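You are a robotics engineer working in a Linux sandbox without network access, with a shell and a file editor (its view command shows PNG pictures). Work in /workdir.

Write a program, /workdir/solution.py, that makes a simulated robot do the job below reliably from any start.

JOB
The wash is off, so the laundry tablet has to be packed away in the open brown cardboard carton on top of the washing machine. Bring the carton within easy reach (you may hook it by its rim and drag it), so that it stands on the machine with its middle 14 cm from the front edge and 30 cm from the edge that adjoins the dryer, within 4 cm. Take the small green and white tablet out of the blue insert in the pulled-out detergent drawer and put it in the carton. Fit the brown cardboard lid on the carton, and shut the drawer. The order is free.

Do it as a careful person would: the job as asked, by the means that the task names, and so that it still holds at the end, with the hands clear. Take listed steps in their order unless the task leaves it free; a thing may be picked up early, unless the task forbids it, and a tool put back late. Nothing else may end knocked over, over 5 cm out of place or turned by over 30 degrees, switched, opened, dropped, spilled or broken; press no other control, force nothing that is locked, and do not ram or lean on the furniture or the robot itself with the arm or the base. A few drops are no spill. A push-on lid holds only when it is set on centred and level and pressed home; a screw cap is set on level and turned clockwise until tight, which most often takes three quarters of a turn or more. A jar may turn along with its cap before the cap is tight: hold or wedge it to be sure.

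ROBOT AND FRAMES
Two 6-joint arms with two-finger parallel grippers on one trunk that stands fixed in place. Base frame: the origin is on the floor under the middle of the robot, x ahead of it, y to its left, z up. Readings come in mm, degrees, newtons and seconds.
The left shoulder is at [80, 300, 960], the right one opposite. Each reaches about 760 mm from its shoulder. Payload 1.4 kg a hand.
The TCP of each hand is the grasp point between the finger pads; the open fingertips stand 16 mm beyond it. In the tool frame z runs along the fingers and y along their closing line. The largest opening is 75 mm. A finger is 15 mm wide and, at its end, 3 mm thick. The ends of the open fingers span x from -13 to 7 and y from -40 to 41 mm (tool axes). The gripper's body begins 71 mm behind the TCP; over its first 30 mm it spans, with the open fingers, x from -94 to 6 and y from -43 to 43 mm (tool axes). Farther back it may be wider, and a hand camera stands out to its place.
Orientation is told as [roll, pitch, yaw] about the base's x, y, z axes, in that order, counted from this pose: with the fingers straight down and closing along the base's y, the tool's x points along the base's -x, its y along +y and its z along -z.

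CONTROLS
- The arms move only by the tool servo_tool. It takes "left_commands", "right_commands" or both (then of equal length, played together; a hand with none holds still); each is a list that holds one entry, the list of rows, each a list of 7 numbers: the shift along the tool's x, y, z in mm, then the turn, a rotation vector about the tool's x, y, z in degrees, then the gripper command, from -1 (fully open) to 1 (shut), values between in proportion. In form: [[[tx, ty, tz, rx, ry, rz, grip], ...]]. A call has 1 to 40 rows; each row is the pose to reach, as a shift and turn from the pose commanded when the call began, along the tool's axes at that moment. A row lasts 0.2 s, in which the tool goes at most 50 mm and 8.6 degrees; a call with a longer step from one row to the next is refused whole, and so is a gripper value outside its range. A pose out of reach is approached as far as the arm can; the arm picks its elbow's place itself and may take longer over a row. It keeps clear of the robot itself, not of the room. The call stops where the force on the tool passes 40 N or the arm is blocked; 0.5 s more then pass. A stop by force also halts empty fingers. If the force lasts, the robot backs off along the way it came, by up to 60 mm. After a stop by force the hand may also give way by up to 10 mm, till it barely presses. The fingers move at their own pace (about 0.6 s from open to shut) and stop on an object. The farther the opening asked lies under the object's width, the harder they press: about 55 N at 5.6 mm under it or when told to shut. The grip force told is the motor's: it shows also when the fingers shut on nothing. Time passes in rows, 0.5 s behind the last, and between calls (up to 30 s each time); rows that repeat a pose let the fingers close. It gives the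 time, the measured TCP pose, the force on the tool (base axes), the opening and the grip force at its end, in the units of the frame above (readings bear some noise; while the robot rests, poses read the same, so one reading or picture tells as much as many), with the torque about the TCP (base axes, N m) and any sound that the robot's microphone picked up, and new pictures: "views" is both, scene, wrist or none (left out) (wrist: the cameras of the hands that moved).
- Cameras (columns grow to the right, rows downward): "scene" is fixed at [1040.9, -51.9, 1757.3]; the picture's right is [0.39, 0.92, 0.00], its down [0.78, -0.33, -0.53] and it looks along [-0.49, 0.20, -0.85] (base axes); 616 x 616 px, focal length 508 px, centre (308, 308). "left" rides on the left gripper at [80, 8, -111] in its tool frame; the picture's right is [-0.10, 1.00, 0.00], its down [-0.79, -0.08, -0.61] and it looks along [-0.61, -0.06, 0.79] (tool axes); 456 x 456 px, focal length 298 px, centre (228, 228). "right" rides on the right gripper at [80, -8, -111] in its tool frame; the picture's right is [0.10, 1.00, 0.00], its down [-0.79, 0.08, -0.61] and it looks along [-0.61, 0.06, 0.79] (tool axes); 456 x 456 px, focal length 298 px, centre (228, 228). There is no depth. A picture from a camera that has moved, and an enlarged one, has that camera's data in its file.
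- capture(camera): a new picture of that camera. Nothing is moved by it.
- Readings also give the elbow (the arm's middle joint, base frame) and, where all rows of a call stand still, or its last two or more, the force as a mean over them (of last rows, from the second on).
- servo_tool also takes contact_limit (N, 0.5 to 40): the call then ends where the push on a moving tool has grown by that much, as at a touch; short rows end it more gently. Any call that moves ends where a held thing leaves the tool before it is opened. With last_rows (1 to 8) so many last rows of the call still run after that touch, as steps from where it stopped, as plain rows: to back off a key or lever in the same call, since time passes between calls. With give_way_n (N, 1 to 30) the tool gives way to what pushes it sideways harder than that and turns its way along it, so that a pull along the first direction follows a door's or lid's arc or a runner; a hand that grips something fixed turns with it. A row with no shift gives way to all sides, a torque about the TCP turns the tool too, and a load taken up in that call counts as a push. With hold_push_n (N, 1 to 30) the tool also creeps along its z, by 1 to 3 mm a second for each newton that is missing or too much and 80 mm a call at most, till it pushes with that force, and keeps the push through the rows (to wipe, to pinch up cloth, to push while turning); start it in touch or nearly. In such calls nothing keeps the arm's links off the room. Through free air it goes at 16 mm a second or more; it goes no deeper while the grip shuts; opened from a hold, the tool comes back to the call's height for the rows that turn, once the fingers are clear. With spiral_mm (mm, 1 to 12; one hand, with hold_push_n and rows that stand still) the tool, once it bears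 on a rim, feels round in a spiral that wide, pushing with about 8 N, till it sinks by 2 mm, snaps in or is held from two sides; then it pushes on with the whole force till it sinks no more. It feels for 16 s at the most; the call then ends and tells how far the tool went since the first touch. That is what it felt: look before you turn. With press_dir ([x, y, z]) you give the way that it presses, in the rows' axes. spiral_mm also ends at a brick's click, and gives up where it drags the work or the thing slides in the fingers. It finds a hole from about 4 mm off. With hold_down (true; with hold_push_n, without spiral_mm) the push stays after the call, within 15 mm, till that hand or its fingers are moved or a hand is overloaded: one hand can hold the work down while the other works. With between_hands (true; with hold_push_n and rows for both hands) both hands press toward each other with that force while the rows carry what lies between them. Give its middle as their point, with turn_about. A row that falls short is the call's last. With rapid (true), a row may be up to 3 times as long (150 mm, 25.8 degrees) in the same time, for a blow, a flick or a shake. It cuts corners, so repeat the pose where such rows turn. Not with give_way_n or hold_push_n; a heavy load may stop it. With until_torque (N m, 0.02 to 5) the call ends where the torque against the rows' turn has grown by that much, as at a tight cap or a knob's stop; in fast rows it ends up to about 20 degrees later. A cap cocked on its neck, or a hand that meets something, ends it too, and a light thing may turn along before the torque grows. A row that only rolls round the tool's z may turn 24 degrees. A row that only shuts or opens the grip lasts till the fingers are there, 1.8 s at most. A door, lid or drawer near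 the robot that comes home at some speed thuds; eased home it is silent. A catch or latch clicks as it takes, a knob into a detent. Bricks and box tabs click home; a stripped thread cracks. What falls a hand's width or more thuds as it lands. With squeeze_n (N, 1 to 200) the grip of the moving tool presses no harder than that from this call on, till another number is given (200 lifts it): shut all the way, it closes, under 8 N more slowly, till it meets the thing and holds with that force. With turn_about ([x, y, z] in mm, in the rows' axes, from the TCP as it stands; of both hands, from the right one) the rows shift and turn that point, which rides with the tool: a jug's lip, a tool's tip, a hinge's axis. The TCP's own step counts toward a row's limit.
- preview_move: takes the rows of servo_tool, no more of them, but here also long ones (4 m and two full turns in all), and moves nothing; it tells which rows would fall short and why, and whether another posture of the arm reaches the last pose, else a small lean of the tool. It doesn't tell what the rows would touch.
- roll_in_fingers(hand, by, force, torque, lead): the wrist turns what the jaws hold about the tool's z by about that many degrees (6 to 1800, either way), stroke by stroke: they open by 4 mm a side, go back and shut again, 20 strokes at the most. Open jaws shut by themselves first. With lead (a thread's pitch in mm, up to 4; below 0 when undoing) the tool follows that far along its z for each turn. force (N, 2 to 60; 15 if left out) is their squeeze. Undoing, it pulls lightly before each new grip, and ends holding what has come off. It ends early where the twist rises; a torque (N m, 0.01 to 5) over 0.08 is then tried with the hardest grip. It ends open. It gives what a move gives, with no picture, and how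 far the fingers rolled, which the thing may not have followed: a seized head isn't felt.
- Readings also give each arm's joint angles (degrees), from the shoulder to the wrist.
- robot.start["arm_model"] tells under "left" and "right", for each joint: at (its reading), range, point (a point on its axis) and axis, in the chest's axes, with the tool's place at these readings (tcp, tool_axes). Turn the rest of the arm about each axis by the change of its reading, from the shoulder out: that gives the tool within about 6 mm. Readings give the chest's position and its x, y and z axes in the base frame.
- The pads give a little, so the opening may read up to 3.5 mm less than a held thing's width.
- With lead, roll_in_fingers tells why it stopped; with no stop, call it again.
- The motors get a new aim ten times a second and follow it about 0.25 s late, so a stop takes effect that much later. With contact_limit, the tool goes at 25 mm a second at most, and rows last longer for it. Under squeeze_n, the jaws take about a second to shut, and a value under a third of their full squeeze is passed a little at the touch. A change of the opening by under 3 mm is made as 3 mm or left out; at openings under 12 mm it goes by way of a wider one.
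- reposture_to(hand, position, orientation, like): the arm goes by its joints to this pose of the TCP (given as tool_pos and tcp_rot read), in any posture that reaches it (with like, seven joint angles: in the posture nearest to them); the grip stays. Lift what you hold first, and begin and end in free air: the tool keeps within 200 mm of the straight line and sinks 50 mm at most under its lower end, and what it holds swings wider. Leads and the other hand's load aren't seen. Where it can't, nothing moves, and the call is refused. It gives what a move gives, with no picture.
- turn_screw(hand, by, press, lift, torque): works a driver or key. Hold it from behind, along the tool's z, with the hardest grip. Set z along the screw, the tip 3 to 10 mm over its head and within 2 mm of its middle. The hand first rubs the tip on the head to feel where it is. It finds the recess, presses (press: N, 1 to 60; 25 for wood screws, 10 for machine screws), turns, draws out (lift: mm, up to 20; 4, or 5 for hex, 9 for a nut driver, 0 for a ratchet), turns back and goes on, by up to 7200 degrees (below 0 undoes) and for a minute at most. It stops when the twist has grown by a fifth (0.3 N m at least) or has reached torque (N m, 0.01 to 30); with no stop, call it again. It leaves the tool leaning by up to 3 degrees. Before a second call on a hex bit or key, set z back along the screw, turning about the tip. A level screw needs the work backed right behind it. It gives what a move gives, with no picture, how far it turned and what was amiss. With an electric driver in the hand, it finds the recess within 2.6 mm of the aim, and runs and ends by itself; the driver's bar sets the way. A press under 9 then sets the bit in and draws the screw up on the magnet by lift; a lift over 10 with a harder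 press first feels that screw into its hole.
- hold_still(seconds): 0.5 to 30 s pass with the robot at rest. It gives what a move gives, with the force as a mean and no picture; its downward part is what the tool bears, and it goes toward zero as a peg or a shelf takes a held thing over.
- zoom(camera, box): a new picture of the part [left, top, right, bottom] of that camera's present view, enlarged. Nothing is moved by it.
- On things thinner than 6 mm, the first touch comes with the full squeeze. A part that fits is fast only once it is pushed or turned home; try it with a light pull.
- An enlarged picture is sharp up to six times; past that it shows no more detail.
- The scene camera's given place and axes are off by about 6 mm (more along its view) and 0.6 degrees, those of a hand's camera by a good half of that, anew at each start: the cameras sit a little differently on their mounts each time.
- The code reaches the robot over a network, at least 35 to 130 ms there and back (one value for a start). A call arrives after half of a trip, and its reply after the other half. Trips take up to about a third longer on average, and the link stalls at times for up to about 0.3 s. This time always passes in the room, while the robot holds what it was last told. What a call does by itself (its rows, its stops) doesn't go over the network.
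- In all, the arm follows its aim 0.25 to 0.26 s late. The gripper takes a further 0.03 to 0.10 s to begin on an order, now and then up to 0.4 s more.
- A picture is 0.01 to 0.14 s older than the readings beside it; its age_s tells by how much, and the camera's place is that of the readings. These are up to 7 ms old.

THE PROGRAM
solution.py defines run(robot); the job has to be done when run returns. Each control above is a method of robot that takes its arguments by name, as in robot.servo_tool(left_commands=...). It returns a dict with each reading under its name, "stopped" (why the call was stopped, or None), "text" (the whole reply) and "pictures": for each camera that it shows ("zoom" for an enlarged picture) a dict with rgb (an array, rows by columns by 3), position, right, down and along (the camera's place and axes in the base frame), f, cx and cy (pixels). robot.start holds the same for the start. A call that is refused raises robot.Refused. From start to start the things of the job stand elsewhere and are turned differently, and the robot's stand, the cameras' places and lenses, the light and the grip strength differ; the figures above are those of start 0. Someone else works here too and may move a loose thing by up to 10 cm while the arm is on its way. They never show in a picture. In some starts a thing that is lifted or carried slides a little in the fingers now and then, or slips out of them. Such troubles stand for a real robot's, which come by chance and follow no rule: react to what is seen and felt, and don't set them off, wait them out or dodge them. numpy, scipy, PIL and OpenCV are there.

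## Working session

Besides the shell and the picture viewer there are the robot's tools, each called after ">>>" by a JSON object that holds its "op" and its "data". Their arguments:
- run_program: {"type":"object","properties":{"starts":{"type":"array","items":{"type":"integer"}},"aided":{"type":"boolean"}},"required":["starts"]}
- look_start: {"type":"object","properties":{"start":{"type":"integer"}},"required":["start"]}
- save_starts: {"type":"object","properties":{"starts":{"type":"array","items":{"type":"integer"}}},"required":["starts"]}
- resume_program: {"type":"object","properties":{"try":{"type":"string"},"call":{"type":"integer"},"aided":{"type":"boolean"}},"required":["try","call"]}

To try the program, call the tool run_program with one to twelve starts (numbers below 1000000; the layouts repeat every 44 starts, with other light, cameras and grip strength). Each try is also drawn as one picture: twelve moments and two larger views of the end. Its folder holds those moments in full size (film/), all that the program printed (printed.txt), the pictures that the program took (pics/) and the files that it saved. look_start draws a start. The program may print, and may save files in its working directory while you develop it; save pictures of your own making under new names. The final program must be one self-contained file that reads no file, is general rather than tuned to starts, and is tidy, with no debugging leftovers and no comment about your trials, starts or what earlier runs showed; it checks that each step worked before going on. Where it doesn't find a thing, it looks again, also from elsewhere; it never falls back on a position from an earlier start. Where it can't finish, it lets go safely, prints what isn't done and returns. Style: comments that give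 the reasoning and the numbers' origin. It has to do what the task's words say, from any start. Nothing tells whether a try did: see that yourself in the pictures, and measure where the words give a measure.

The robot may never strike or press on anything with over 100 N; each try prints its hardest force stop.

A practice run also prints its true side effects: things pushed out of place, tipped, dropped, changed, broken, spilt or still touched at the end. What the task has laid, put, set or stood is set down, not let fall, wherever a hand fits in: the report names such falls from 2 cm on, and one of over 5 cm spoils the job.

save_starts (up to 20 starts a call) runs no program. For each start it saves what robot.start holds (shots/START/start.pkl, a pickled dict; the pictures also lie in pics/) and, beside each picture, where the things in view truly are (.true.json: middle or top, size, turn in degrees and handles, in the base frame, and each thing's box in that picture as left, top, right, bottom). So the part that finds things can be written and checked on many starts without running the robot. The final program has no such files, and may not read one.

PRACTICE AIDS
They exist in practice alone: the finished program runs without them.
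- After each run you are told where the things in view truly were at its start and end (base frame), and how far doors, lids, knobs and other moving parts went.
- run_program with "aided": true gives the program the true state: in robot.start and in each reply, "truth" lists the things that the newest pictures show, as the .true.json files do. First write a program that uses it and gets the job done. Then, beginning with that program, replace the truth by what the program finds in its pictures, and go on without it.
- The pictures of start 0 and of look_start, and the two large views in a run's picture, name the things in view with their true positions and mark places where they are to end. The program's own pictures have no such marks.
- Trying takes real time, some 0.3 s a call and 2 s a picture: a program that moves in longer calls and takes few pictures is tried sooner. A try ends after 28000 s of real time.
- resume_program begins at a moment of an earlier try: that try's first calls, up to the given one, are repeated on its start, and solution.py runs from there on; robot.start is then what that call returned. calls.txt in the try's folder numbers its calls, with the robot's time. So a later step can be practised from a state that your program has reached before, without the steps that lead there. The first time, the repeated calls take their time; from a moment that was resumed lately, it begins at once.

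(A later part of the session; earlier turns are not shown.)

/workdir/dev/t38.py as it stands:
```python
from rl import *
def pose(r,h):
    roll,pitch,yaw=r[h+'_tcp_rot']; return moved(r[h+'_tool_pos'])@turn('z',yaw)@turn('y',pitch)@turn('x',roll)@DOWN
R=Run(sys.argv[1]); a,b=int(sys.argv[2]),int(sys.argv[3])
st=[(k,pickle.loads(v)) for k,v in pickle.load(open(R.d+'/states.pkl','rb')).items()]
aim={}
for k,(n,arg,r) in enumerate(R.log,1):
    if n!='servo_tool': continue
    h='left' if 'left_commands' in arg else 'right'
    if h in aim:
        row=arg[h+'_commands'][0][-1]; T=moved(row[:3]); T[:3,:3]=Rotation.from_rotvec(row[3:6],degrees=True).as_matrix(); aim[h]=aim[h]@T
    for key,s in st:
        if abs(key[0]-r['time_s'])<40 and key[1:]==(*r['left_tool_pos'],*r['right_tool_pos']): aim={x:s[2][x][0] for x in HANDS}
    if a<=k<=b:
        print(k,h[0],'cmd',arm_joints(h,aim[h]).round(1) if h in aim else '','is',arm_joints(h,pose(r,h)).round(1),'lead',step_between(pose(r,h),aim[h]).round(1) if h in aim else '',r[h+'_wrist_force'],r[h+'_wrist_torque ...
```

View /workdir/dev/m.png

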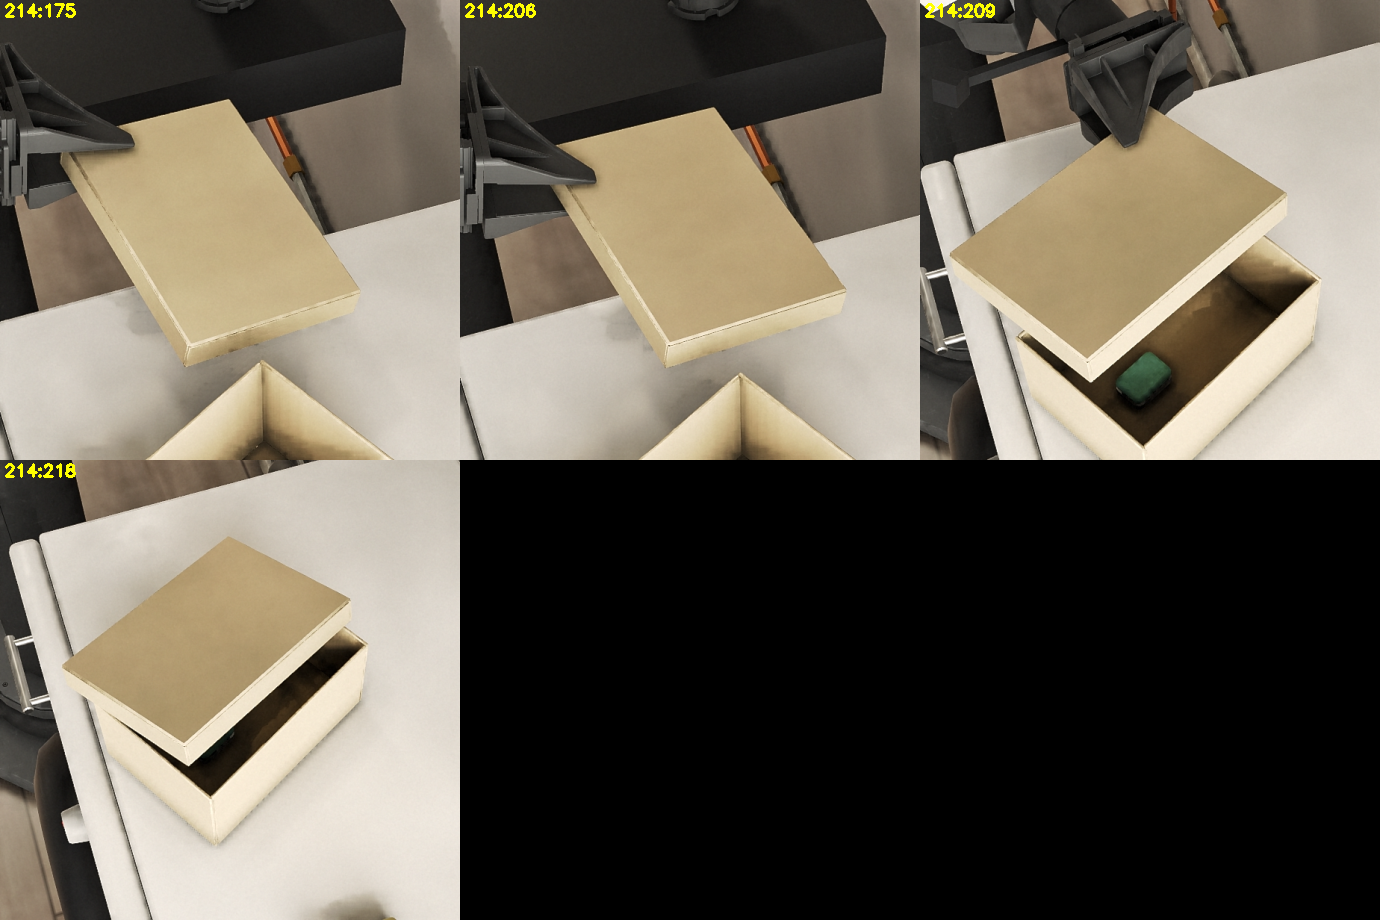

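```bash
cd /workdir/dev; python3 t38.py 039_start205 147 157 | cut -c1-150; sed -n '/^# \[133\]/,/^# Setback/p' ../runs/039_start205/trace.txt | grep "lid (" | awk '{print $1}' | tr '\n' ' '; sed -n '/^# \[133\]/,/^# \[167\]/p' ../runs/039_start205/trace.txt | grep -o "^[0-9]* \|lid (.*" | tr '\n' ' '; echo; grep -h "^21 \|^27 \|^29 " /tmp/var_all/p*.txt | sed 's/.*drawer/drawer/'; python3 t38.py 039_start205 204 207 | cut -c1-150;  python3 t38.py 039_start210 123 127 | cut -c1-150
```

```text
147 l cmd [-29.1  34.1 156.  -78.8  55.4  72.2] is [-29.4  33.8 156.4 -79.6  55.5  72.3] lead [ 1.1  0.7 -2.2  0.2  0.5  0.1] [-0.9, -0.1, 3.1] [0.11,
148 l cmd [-29.1   5.8 154.9 -49.4  55.5  72.2] is [-29.3   6.8 155.3 -49.8  55.5  71.8] lead [ 1.2  1.   5.8 -0.  -0.6  0.2] [0.4, 0.8, -5.4] [-0.12,
150 l cmd [  6.3  44.2 102.8 -80.3  66.5  99. ] is [  6.2  43.6 103.2 -79.8  66.1  98.4] lead [-0.4  1.  -1.6  0.1  0.2  0.6] [-4.7, 0.9, 0.9] [-0.01,
151 l cmd [  6.4  47.1 102.4 -83.3  66.9  99.7] is [  6.4  46.3 102.7 -82.6  66.8  99. ] lead [-0.   0.7 -3.1  0.2  0.5  0.3] [-7.2, 0.5, 3.5] [-0.04,
154 l cmd [  8.5  49.9 103.3 -90.9  64.  105.6] is [  8.4  48.2 103.2 -87.2  65.  102.8] lead [-1.2 -0.1 -5.   1.4  0.9 -0.2] [-2.7, -0.9, 2.1] [-0.05
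155 l cmd [  8.6  50.7 103.7 -93.4  63.1 107.3] is [  8.4  48.2 103.2 -87.2  65.  102.8] lead [-2.3 -0.7 -6.6  2.4  1.3 -0.6] [0.2, 0.2, 0.6] [-0.05, 
156 l cmd [  8.6  51.5 104.1 -95.7  62.2 108.9] is [  8.6  48.3 104.1 -87.5  64.  103. ] lead [-3.  -2.1 -5.5  3.1  0.7 -0.4] [0.6, -1.0, -0.3] [-0.05
157 l cmd [   8.5   57.6  102.3 -102.1   62.   110.5] is [  8.6  48.3 104.1 -87.5  64.  103. ] lead [ -3.9  -3.7 -34.7   4.    0.2  -0.2] [1.5, -0.3, 
147 148 150 151 153 154 156 134  135  136  137  138  139  140  141  142  143  144  145  146  147  lid ([369.0, 397.0, 876.0], 150.0, 11) 148  lid ([370.0, 399.0, 948.0], 148.0, 14) 149  150  lid ([424.0, 560.0, 999.0], -167.0, 10) 151  lid ([423.0, 559.0, 984.0], -166.0, 10) 152  153  lid ([423.0, 559.0, 983.0], -166.0, 10) 154  lid ([416.0, 573.0, 983.0], -166.0, 10) 155  156  lid ([416.0, 575.0, 982.0], -166.0, 9) 157  158  159  lid ([362.0, 423.0, 931.0], 148.0, 18) 160  lid ([360.0, 417.0, 878.0], 152.0, 13) 161  lid ([359.0, 418.0, 865.0], 152.0, 3) 162  lid ([351.0, 418.0, 864.0], 137.0, 2) 163  lid ([351.0, 418.0, 862.0], 137.0, 0) 164  165  166  167  
drawer r c12 dip0 q[-53, 40, 0] v0.77 | slide 11 (10,134,-60) l c1 dip78 q[50, -3, 16] | drag 11 (179,215,-34) l c2 dip51 q[33, 5, -7] | drag 11 (175,239,-31) l c1 dip69 q[54, -6, 15] | LID l c38 dip12 q[-53, 65, 63] off 7 G[ 87. -67.] fit10 N4/40/2/12
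drawer r c12 dip0 q[-53, 40, 0] v0.77 | slide 11 (50,124,81) l c3 dip78 q[45, -5, 22] | drag 11 (221,239,-63) l c2 dip39 q[7, -22, 19] | LID l c125 dip12 q[-76, 55, 72] off 44 G[ 86. -67.] fit6 N0/14/4/inf
drawer r c12 dip0 q[-53, 40, 0] v0.77 | slide 11 (-10,124,-77) l c4 dip78 q[49, -5, 24] | drag 11 (179,215,-37) l c14 dip21 q[-15, -38, 17] | LID l c81 dip12 q[-79, 54, 73] off 24 G[-88.  67.] fit5 N3/42/1/11
204 l cmd [-46.   14.2 159.8 -42.2  74.3  45.2] is [-44.4  21.2 164.7 -53.2  72.9  48. ] lead [ 12.4 -20.9  23.9  -2.3  -2.8  -0.1] [-1.2, -1.3, 3.5] 
205 l cmd [-45.5  15.6 159.8 -44.1  73.5  46.2] is [-43.6  23.5 164.9 -55.8  72.4  49.5] lead [ 14.  -23.4  24.6  -3.1  -3.1  -0.4] [0.6, 0.8, -5.4] [
206 l cmd [-45.4  15.9 160.  -45.1  73.   46.3] is [-43.5  24.1 165.2 -58.6  71.9  50.3] lead [ 13.1 -23.1  23.7  -2.8  -2.6  -0.3] [-0.3, 0.6, 0.3] [
207 l cmd [-45.5  15.6 159.6 -43.4  73.   45.5] is [-43.6  23.5 164.8 -54.3  71.9  48.5] lead [ 15.3 -24.8  26.1  -3.5  -3.7  -0.4] [0.5, 0.9, -2.3] [
123 r cmd [  52.3   31.7  136.6  -61.8   46.2 -103.2] is [  52.3   31.2  136.8  -61.5   45.9 -103. ] lead [-0.7  0.3 -2.2  0.  -0.1  0.4] [-0.8, -1.8,
124 r cmd [  52.4   32.8  135.9  -61.3   46.2 -102.9] is [  52.3   31.9  136.2  -62.    46.2 -103. ] lead [-0.5  0.4 -7.7 -1.   0.8  0.1] [-2.5, -4.7,
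125 r cmd [  52.5   33.2  135.5  -60.4   45.9 -102.6] is [  52.4   32.3  135.7  -62.1   46.3 -102.5] lead [ -1.2  -1.2 -13.1  -2.    1.4  -0.2] [-1.4,
126 r cmd [  52.6   33.3  135.7  -59.4   45.6 -102.7] is [  52.3   32.3  135.7  -62.    46.4 -103.2] lead [ -1.6  -2.4 -18.5  -3.1   2.5  -0.6] [-2.0,
127 r cmd [ 57.6  39.3 127.6 -57.5  40.4 -99.8] is [  54.1   34.7  131.9  -62.8   44.4 -101.5] lead [-11.4  20.5 -36.5  -5.4   3.7  -0.6] [-0.3, -0.9,
```

```bash
cd /workdir; wc -l src/*.py; cat src/70_job.py
```

```text
   160 src/10_head.py
   137 src/20_arm.py
   393 src/30_vision.py
   206 src/40_motion.py
   442 src/50_scene.py
   426 src/60_plan.py
   525 src/70_job.py
  2289 total
# ---------------------------------------------------------------- the job

CARD_SQUEEZE, LID_SQUEEZE, TABLET_SQUEEZE = 15.0, 22.0, 20.0    # N; gentle, yet well over the weights
LID_SAGGED = LID[2] - 4                     # an opening under this tells that the lid has turned in the grip
SLIDE_PUSH, HOME_PUSH = 8.0, 12.0           # N; of a fingertip on the lid
DRAWER_PUSH = 34.0                          # N; a catch takes 25 at the most, the joints' friction 8
MOST_STEPS, MOST_SETBACKS, MOST_SHOVES = 40, 14, 6         # the job needs about 8 steps when all goes well


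def within_reach(plan, what):
    if not np.isfinite(plan.cost):
        raise Setback(f"neither hand can reach {what}")
    return plan


class Job:
    """Looks, picks the step that is due, does it, and looks again, till nothing is left."""

    def __init__(self, robot):
        self.link = Link(robot)
        self.arms = {hand: Arm(self.link, hand) for hand in HANDS}
        self.scene = Scene(self.link, self.arms)
        self.planner = Planner(self.scene, self.arms)
        self.rests, self.stance = {}, 0
        self.ready = self.pressed = False
        self.slide_push, self.shoves, self.last_side = SLIDE_PUSH, 0, np.zeros(3)
        self.errand = None                  # while something is carried: how to put it back

    # -- deciding

    def next_step(self):
        """The step that is due, with its arguments; None when the job is done."""
        scene = self.scene
        if not scene.packed:
            return (self.seek_tablet,) if scene.tablet is None else self.packing_step()
        if scene.drawer_out:
            return self.shut_drawer, within_reach(self.planner.push_drawer(), "the drawer")
        return self.closing_step() if scene.covered else self.covering_step()

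    def as_far_as_can(self, action, way, plan_for):
        """A step for the whole way, else for its first part; the rest follows with a new grip."""
        for end in () if way is None else (len(way), 8, 6, 4):
            plan = plan_for(way[:end])
            if np.isfinite(plan.cost):
                return action, plan, way[:end]
        return None

    def carton_step(self, way):
        return self.as_far_as_can(self.drag_carton, way, self.planner.drag)

    def lid_step(self, way):
        return self.as_far_as_can(self.slide_lid, way, self.planner.slide)

    def packing_step(self):
        scene, planner = self.scene, self.planner
        picks = [planner.pick_tablet(arm, scene.tablet) for arm in self.arms.values()]
        picks.sort(key=lambda pick: pick[0].cost)
        picks = [pick for pick in picks if pick[0].cost < picks[0][0].cost + 25]
        # A lid far out is fetched first, since the carton at its goal may bar the way to it.
        if min(norm(scene.lid[:2, 3] - arm_base(hand)[:2]) for hand in HANDS) > 620:
            step = self.lid_step(planner.clearing_way())
            if step:
                return step
        if not picks:
            raise Setback("neither hand can reach the tablet")
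        puts = [planner.put_tablet(plan.arm, scene.carton, width + 16).cost for plan, width, _ in picks]
        direct = (self.pack_tablet, *picks[np.argmin(puts)]) if min(puts) < np.inf else None
        # Where the hand would be cramped in the carton, that is first brought nearer.
        step = direct if min(puts) < ROOMY else None
        step = (step or self.carton_step(planner.packing_way([(plan.arm, width + 16) for plan, width, _ in picks]))
                or direct or self.relay_step(*picks[0]) or self.lid_step(planner.clearing_way()))
        if not step:
            raise Setback("no way is found to bring tablet and carton together")
        return step

    def relay_step(self, plan, width, play):
        """Where one hand reaches the tablet and only the other the carton, it is passed by way of the top."""
        scene, planner = self.scene, self.planner
        other = next(arm for arm in self.arms.values() if arm is not plan.arm)
        relay = planner.relay_tablet(plan, width + 16, other)
        if relay is None or norm(relay[-1, :3, 3] - scene.tablet[:3, 3]) < 40:
            return None
        if planner.put_tablet(other, scene.carton, TABLET[0] + 16).cost < np.inf:
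            return self.pack_tablet, plan, width, play, relay
        return self.carton_step(planner.packing_way([(other, TABLET[0] + 16)], relay))

    def covering_step(self):
        scene, planner = self.scene, self.planner

        def carton_way(to, lid):
            return scene.way(scene.carton, to, CARTON, (lid, LID))

        def lid_way(to, carton):
            return scene.way(scene.lid, to, LID, (carton, CARTON))

        for pick, grasp, lid, carton in itertools.islice(planner.lid_plans(), 150):
            if planner.lay_lid(pick.arm, grasp, scene.carton if carton is None else carton) is None:
                continue
            if lid is None and carton is None:
                return self.put_lid_on, pick, grasp
            # Where both have to move, one goes first, past the other, which must then have a way too.
            step = None
            if lid is not None and (carton is None or carton_way(carton, lid) is not None):
                step = self.lid_step(lid_way(lid, scene.carton))
            if not step and carton is not None and (lid is None or lid_way(lid, carton) is not None):
                step = self.carton_step(carton_way(carton, scene.lid))
            if not step and lid is not None and lid_way(lid, scene.carton) is None:
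                step = self.carton_step(planner.yielding_way(lid))
            if step:
                return step
        raise Setback("no way is found to put the lid on")

    def closing_step(self):
        scene, planner = self.scene, self.planner
        if not scene.seated:
            return self.seating_step()
        if not self.pressed:
            return self.press_lid, within_reach(planner.slide((scene.carton @ SEAT)[None]), "the lid")
        off = scene.off_goal(scene.carton)
        # Once it has been moved shut, the carton is left alone wherever it is surely good enough.
        if off < (GOOD_ENOUGH if self.shoves else NEAR_GOAL):
            return None
        self.shoves += 1
        seat = scene.carton @ SEAT
        goal = planner.on_machine(*GOAL[:, None], seat[2, 3], yaw_of(seat))[0]
        step = self.lid_step(scene.way(seat, goal, LID, None)) if self.shoves <= MOST_SHOVES else None
        if step is None and off > GOOD_ENOUGH:
            raise Setback("no way is found to bring the shut carton to its place")
        return step

    def seating_step(self):
        scene = self.scene
        offset = (inverse(scene.carton) @ scene.lid)[:3, 3]
        # Lying level on the rim, the lid has to go in from where it overhangs.
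        sides = scene.low_sides() or [np.sign(offset[i]) * np.eye(3)[i] for i in (0, 1)]
        options = [(self.planner.nudge(scene.carton, scene.lid, side, max(side @ offset, 0) + 10), side)
                   for side in sides]
        # Two low sides take turns, since one may jam the other.
        plan, side = min(options, key=lambda option: option[0].cost + 100 * (option[1] @ self.last_side > 0))
        self.last_side = side
        step = (self.nudge_lid, plan, side) if plan.cost < np.inf else self.lid_step(self.planner.seating_way(sides))
        if not step:
            raise Setback("neither hand can reach the lid's low side")
        return step

    # -- between the steps

    def stand_back(self):
        """Folds the empty arms away, out of the camera's sight; another stance gives it another view."""
        if self.errand:
            self.end_errand(done=False)
        for arm in self.arms.values():
            if arm.hand not in self.rests:
                self.rests[arm.hand] = self.planner.rest(arm)
            rest = self.rests[arm.hand][3 * self.stance % len(self.rests[arm.hand])]
            if norm(step_between(arm.aim, rest)) > 1:
                arm.travel(rest, self.scene.blocks(arm))

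    def get_bearings(self):
        """The hands start low over the things; they rise by the shoulder alone before they swing."""
        scene = self.scene
        for arm in self.arms.values():
            scene.hand_view(arm)
            joints = arm_joints(arm.hand, arm.aim)
            joints[1] = max(joints[1] - 14, -40)
            arm.glide(arm_frames(arm.hand, joints)[3], pace=25)
        if scene.locate():
            scene.carton, scene.lid = scene.sight_boxes()
            scene.sight_soap()
            self.stand_back()
            self.ready = scene.locate()
        if not self.ready:
            raise Unseen("the machine with its open drawer isn't to be seen")

    def approach(self, plan, gap, thing):
        """Brings the hand before a thing; gives the plan's poses as it has to aim them to meet that."""
        arm, scene = plan.arm, self.scene
        arm.grip(gap)
        arm.travel(plan.poses[0], scene.blocks(arm))
        if not scene.stands_still(thing):
            raise Setback(f"the {thing} has been moved")
        arm.settle(plan.poses[0])
        return moved(scene.hand_error(arm, scene.hand_view(arm), thing, plan.poses[1, :3, 3])) @ plan.poses

    @contextmanager
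    def visit(self, plan, gap, thing, leave):
        """Approaches a thing and, whatever happens there, takes the hand away empty."""
        arm, poses = plan.arm, self.approach(plan, gap, thing)
        try:
            yield poses
        finally:
            if arm.gap != gap:
                arm.grip(gap)
            arm.glide(leave(arm.aim), pace=15)

    def take(self, arm, poses, width, squeeze, blocks, across=None):
        """Takes a thing by the poses (before, on, lifted), and notes how to put it back.

        For the lid, across leads from the side that is held to the far one.
        """
        before, on, lifted = poses
        gap = arm.gap
        arm.reach(before, at_worst=13 if across is None else 7)     # the lower finger may be on the machine's edge
        before = arm.aim                    # noted in free air, since a touch spoils the command's lead
        try:
            arm.reach(on)
            on = arm.aim
            arm.grip(0, squeeze_n=squeeze)
            if abs(arm.opening - width) > 7:
                raise arm.failure("the fingers missed")
            arm.glide(nudged(lifted, step_between(poses[0], before)))
            arm.settle(lifted, within=8, at_worst=np.inf)
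        except Setback:
            arm.grip(gap)
            arm.glide(before)
            raise
        arm.trail = [arm.aim]
        self.errand = arm, gap, (before, on, arm.aim), blocks, across

    def end_errand(self, done=True):
        """After a setback the hand goes back the way it came, and what it holds goes back to its place."""
        arm, gap, (before, on, lifted), blocks, across = self.errand
        if not done:
            trail, arm.trail = arm.trail, []
            arm.glide(arm.aim, *trail[::-1], pace=20)
        if arm.holding:
            if across is not None and arm.opening < LID_SAGGED:
                self.right_lid(arm, on, across)
            else:
                arm.travel(lifted, blocks(), pace=25)
            arm.glide(on)
            arm.grip(gap)
            arm.glide(before)
        self.errand, arm.load = None, arm.load[:0]

    def right_lid(self, arm, on, across):
        """If the grip loosens, the lid swings down till its skirt lies flat between the fingers.

        Its lower end is stood where that lay before, and the hand comes down round it in an arc,
        bearing on it lightly; fingers that point upward help to start that.  Once the lid leans well,
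        the fingers open, lest they squeeze it out, and the lower one lets it down.
        """
        length, angles = norm(across), np.radians(np.arange(90, 45, -10))
        axis = np.cross(across / length, [0, 0, 1])
        for rise in (24, 16, 8, 0):
            arc = [nudged(on, np.append((1 - np.cos(angle)) * across + [0, 0, np.sin(angle) * (length - 36)],
                                        np.sin(angle) * rise * axis)) for angle in angles]
            if joint_slack(arm_joints(arm.hand, np.array(arc))).min() > 0:
                break
        arm.glide(*(shift(z=RIM + length + 25 - pose[2, 3]) @ pose for pose in (arm.aim, arc[0])), pace=15)
        arm.glide(*arc, pace=7)
        arm.grip(LID_GAP)
        arm.glide(shift(z=22) @ on, pace=7)

    # -- the steps

    def seek_tablet(self):
        """Where the scene camera can't see the tablet, a hand's camera looks from above."""
        scene = self.scene
        view, insert = scene.overview, scene.insert[:3, 3] - [0, 0, INSERT[2] / 2]
        rim = sorted(placed(scene.carton, corners(CARTON)[1::2]), key=view.depth)
        behind = [("carton", view.on_level(view.pixels(corner), TOP)) for corner in rim[1:]]
        for thing, place in (("insert", insert), ("carton", scene.carton[:3, 3] - [0, 0, 30]), *behind,
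                             ("insert", insert + 45 * scene.machine[:3, 1])):
            plan = self.planner.peek(place)
            if np.isfinite(plan.cost):
                plan.arm.grip(WIDEST)
                plan.arm.travel(plan.poses[0], scene.blocks(plan.arm))
                view = scene.hand_view(plan.arm)
                scene.hand_error(plan.arm, view, thing, place)
                scene.note_tablet(scene.sight_tablet(view))
                if scene.tablet is not None:
                    return
        raise Unseen("the tablet isn't to be seen")

    def drag_carton(self, plan, way):
        arm, scene = plan.arm, self.scene
        with self.visit(plan, WALL_GAP, "carton", lambda tool: backed(tool, 40, 35)) as (before, on, *_):
            arm.reach(before, on)
            arm.grip(0, squeeze_n=CARD_SQUEEZE)
            held = way @ inverse(way[0]) @ arm.pose
            scene.carton = way[-1]
            arm.glide(*(arm.offset(pose) for pose in held), pace=14)
            arm.settle(held[-1], within=4)
            # The closing fingers have shifted the carton by the arm's error, so the camera sees it home.
            for _ in range(2):
                now = scene.measure(way[-1], CARTON, SLID_SPREAD, [(scene.lid, LID)])
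                if now is None or not 5 < displacement(now, way[-1]) < 60:
                    break
                arm.reach(way[-1] @ inverse(levelled(now, CARTON)) @ arm.pose)

    @contextmanager
    def pressing(self, plan, force):
        """A fingertip bears on the lid with about that force; yields the commands for its way."""
        arm, up, along = plan.arm, np.eye(3)[2], plan.poses[1, :3, 2]
        # Far out the arm gives way by 0.9 mm a newton, and the soft wrist by 3 more across the fingers.
        lever = np.clip(norm((plan.poses[1, :3, 3] - arm_base(arm.hand))[:2]) / 480, 0.7, 1)
        give = force * (0.9 * lever ** 2 * up + 3.0 * (up - along[2] * along))
        with self.visit(plan, 0, "lid", lambda tool: moved(give + 34 * up) @ tool) as (_, *touch, _):
            arm.reach(shift(z=14) @ touch[0])
            commands = [moved(-give) @ arm.offset(pose) for pose in touch]
            arm.glide(commands[0], pace=7)
            lead = arm.aim[:3, 3] - arm.pose[:3, 3]
            yield commands
            # The arm is still bent by the friction and would fling the lid on as the finger lifts.
            arm.glide(moved((arm.pose[:3, 3] + lead - arm.aim[:3, 3]) * [1, 1, 0]) @ arm.aim, pace=12)

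    def slide_lid(self, plan, way):
        """Slides the lid, and the carton if it is on that.  It lags, so the camera sees it home."""
        arm, scene = plan.arm, self.scene
        with self.pressing(plan, self.slide_push) as commands:
            for _ in range(6):
                start, was = arm.pose[:3, 3], scene.lid[:3, 3]
                arm.glide(*commands, pace=12)
                step = (arm.pose[:3, 3] - start) * [1, 1, 0]
                if not scene.follow_lid(step) or norm(scene.lid[:3, 3] - was) < 0.6 * norm(step) - 5:
                    self.slide_push = min(self.slide_push + 2, HOME_PUSH)
                    raise arm.failure("the finger has slipped on the lid")
                miss = (way[-1, :3, 3] - scene.lid[:3, 3]) * [1, 1, 0]
                if not 5 < norm(miss) < 70:
                    break
                commands = [moved(miss) @ arm.aim]

    def nudge_lid(self, plan, side):
        """Pushes a low skirt in, by strokes, till the one opposite drops or the carton goes along instead."""
        arm, scene = plan.arm, self.scene
        start, level = scene.carton, not scene.low_sides()
        inward = -start[:3, :3] @ side
        with self.visit(plan, NUDGE_GAP, "lid", lambda tool: moved(-35 * inward) @ tool) as (clear, close, _):
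            arm.reach(clear)
            arm.shun()                      # if it has to be done again, then in another way
            arm.glide(arm.offset(close), pace=8)
            for _ in range(5):
                # The skirt rises as it goes in; fingers that kept their height would jam it.
                stroke = max((scene.carton[:3, 3] - scene.lid[:3, 3]) @ inward, 0) + 8
                arm.glide(moved(stroke * (inward + [0, 0, 0.2])) @ arm.aim, pace=8)
                if not scene.measure_covered([scene.carton]) or scene.seated or displacement(scene.carton, start) > 12:
                    break
                print("stroke", round(stroke), (inverse(scene.carton) @ scene.lid)[:3, 3].round())
                if not level and not any(low @ side > 0 for low in scene.low_sides()):
                    break

    def press_lid(self, plan):
        with self.pressing(plan, HOME_PUSH):
            self.pressed = True

    def pack_tablet(self, plan, width, play, relay=None):
        """Takes the tablet to the carton, or by the poses of a relay to where the other hand can get it."""
        arm, scene = plan.arm, self.scene
        above, near, on = self.approach_tablet(plan, width + play)
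        self.take(arm, (near, on, above), width, TABLET_SQUEEZE, lambda: scene.blocks(arm))
        arm.load = np.array([[0, 0, TIP - 7, 20.0]])
        if relay is None:
            entry, *down = self.hold_tablet_over_carton(arm, width + 16)
        else:
            entry, *down = relay
            arm.travel(entry, scene.blocks(arm), pace=28)
        arm.reach(entry)
        arm.glide(*(arm.offset(pose) for pose in down), pace=8)
        arm.settle(down[-1], within=4, at_worst=22)         # the tablet may meet the floor early
        scene.packed = relay is None and arm.holding
        arm.grip(width + 14)
        arm.glide(*(arm.offset(pose) for pose in [*down[-2::-1], entry]), pace=12)
        self.end_errand()

    def approach_tablet(self, plan, gap):
        """Like approach.  In the insert, that tells the hand's error better than the small tablet does."""
        arm, scene = plan.arm, self.scene
        expected = scene.tablet[:3, 3]
        arm.grip(gap)
        arm.travel(plan.poses[0], scene.blocks(arm))
        arm.settle(plan.poses[0])
        view, in_insert = scene.hand_view(arm), scene.in_drawer(expected)
        fix = scene.hand_error(arm, view, "insert" if in_insert else "tablet", expected)
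        scene.tablet = None                 # whatever comes of this, it has to be found anew
        # From a flat hand the insert's wall hides the tablet, in part or wholly.
        seen, whole = scene.sight_tablet(view, 0.1), scene.sight_tablet(view, 0.72)
        if not in_insert if seen is None else norm(seen[:2, 3] - expected[:2]) > 28:
            raise arm.failure("the tablet isn't where it was")
        print("tablet off", None if seen is None else (seen[:3, 3] - expected).round(1), whole is not None)
        return moved(fix + (0 if whole is None else (whole[:3, 3] - expected) * [1, 1, 0])) @ plan.poses

    def hold_tablet_over_carton(self, arm, gap):
        """Carries the tablet to where the carton now is; gives the poses from there to its floor."""
        scene = self.scene
        for _ in range(3):
            plan = self.planner.put_tablet(arm, scene.carton, gap)
            if not np.isfinite(plan.cost):
                break
            arm.travel(plan.poses[0], scene.blocks(arm), pace=28)
            if scene.stands_still("carton"):
                arm.settle(plan.poses[0])
                return moved(scene.hand_error(arm, scene.hand_view(arm), "carton", plan.poses[2, :3, 3])) @ plan.poses
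            scene.find_carton()
        raise Setback("the carton has been moved too far to put the tablet in")

    def shut_drawer(self, plan):
        """Pushes the drawer in, and on till its catch is heard or the push is firm."""
        arm, scene = plan.arm, self.scene
        inward = scene.machine[:3, 1]
        with self.visit(plan, 0, "drawer", lambda _: moved(-45 * inward) @ arm.offset(arm.pose)) as (before, *_, home):
            arm.reach(before)
            at_home = arm.offset(home)
            # Fingers that point along the runners are stiff, so the robot's own force stop may come first.
            with suppress(Stopped):
                reply = arm.glide(moved(-22 * inward) @ at_home, pace=9)
                for _ in range(22):
                    short = (home[:3, 3] - arm.pose[:3, 3]) @ inward
                    if norm(arm.force) > DRAWER_PUSH or ("heard" in reply and short < 20):
                        break
                    # The soft arm swerves under the push, so half of that is taken out at each step.
                    swerve = step_between(arm.pose, home)
                    swerve[:3] -= (swerve[:3] @ inward) * inward
                    step = 3 if norm(arm.force) > 24 else 6
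                    reply = arm.glide(moved(step * inward) @ nudged(arm.aim, swerve / 2), pace=4)
            short = (home[:3, 3] - arm.pose[:3, 3]) @ inward
            print("drawer", short.round(1), arm.force.round(1))
            arm.glide(moved(-max(short + 10, 0) * inward) @ at_home)
            # The readings may be 15 mm off, and after a stop the hand gives way by 10.
            scene.drawer_out = 0 if short < 28 else short

    def put_lid_on(self, pick, grasp):
        arm, scene = pick.arm, self.scene
        grasps, outs, _ = self.planner.lid_grasps
        self.pressed = False
        poses = self.approach(pick, LID_GAP, "lid")
        arm.reach(*poses[:2])
        poses = moved(-scene.finger_error(pick.poses[0] @ inverse(poses[0]) @ arm.pose, arm.opening)) @ poses
        arm.reach(poses[0])
        self.take(arm, poses[2:], LID[2], LID_SQUEEZE, lambda: scene.blocks(arm, lid=False),
                  across=-scene.lid[:3, :3] @ (outs[grasp] * LID))
        lid = scene.measure_held(pick.poses[0] @ inverse(poses[0]) @ arm.pose, inverse(grasps[grasp]),
                                 others=[(scene.carton, CARTON)])
        lids, held = self.hold_lid_over_carton(arm, grasp, inverse(arm.pose) @ lid)
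        self.lay_lid(arm, lids, held)
        arm.grip(WIDEST)
        arm.trail = []
        arm.glide(moved(50 * lids[-1, :3, :3] @ outs[grasp]) @ arm.aim, pace=8)
        scene.lid = lids[-1]
        self.end_errand()

    def lay_lid(self, arm, lids, held):
        """The camera tells heights least well, so the rim's is taken from where the far skirt meets it."""
        carton = self.scene.carton
        out, side = fitting_sides(carton, lids)
        spot = placed(carton, [(side - out + [0, 0, 1]) * CARTON / 2 + OVERHANG * out])
        touch, *onward = lids[1:] @ inverse(held)
        arm.reach(shift(z=30) @ touch)
        arm.glide(arm.offset(touch), pace=5)
        rise = placed(arm.pose @ inverse(touch), spot)[0, 2] - RIM - PAST_TOUCH
        print("dbg rise", rise.round(1))
        arm.glide(*(arm.offset(shift(z=rise) @ pose) for pose in onward), pace=5)

    def hold_lid_over_carton(self, arm, grasp, held):
        """Carries the lid to where the carton now is; gives its poses from there on, and that in the hand."""
        scene = self.scene
        x, y = combinations(np.linspace(-82, 82, 8), np.linspace(-52, 52, 6))
        for _ in range(3):
            lids = self.planner.lay_lid(arm, grasp, scene.carton)
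            if lids is None:
                break
            # The load is taken thicker than it is, since the arm sags on its way.
            arm.load = np.insert(placed(held, np.stack([x, y, 0 * x], -1)), 3, 27, 1)
            arm.travel(shift(z=15) @ lids[0] @ inverse(held), scene.blocks(arm, lid=False), pace=25)
            if arm.opening < LID_SAGGED:
                raise Setback("the lid has slipped in the fingers")
            arm.reach(lids[0] @ inverse(held))
            # The arm's error changes with its posture, so the lid is measured again where it counts.
            lid = scene.measure_held(arm.pose, held, behind=[(scene.carton, CARTON)])
            print("held change", step_between(arm.pose @ held, lid).round(1))
            held = inverse(arm.pose) @ lid
            now = scene.measure(scene.carton, CARTON, FLAT_SPREAD, [(lid, LID)])
            if now is not None and displacement(now, scene.carton) < 7:
                return lids, held
            scene.find_carton(lid)
            # An open carton is easily fetched back, a shut one isn't; but the lid needs its place to wait in.
            if (scene.off_stage(scene.carton) > 25 and scene.beyond_goal(scene.carton) > -20
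                    and footprint_gap(scene.carton, CARTON, scene.lid, LID) > 12):
                break
        raise Setback("the carton has been moved too far to put the lid on")

    # -- all of it

    def advance(self):
        """Looks and does one step; tells whether there was one left."""
        scene = self.scene
        if not self.ready:
            self.get_bearings()
        self.stand_back()
        scene.survey()
        scene.check_drawer()
        if not scene.covered:
            scene.find_tablet()
        step = self.next_step()
        if step is not None:
            action, *arguments = step
            action(*arguments)
        return step is not None

    def work(self):
        setbacks = 0
        for _ in range(MOST_STEPS):
            try:
                if setbacks == MOST_SETBACKS or not self.advance():
                    break
            except Setback as setback:
                print("Setback:", setback)
                setbacks += 1
                self.stance += isinstance(setback, Unseen)
        if self.ready:
            with suppress(Setback):
                self.stand_back()
        self.report()

    def report(self):
        scene = self.scene
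        placed_well = scene.carton is not None and scene.off_goal(scene.carton) < GOAL_TOLERANCE
        parts = (("the tablet isn't in the carton", scene.packed), ("the drawer isn't shut", not scene.drawer_out),
                 ("the lid isn't home", self.pressed and scene.seated), ("the carton isn't in its place", placed_well))
        missing = [words for words, done in parts if not done]
        print("Not done: " + "; ".join(missing) if missing else "Done.")


def run(robot):
    Job(robot).work()
```

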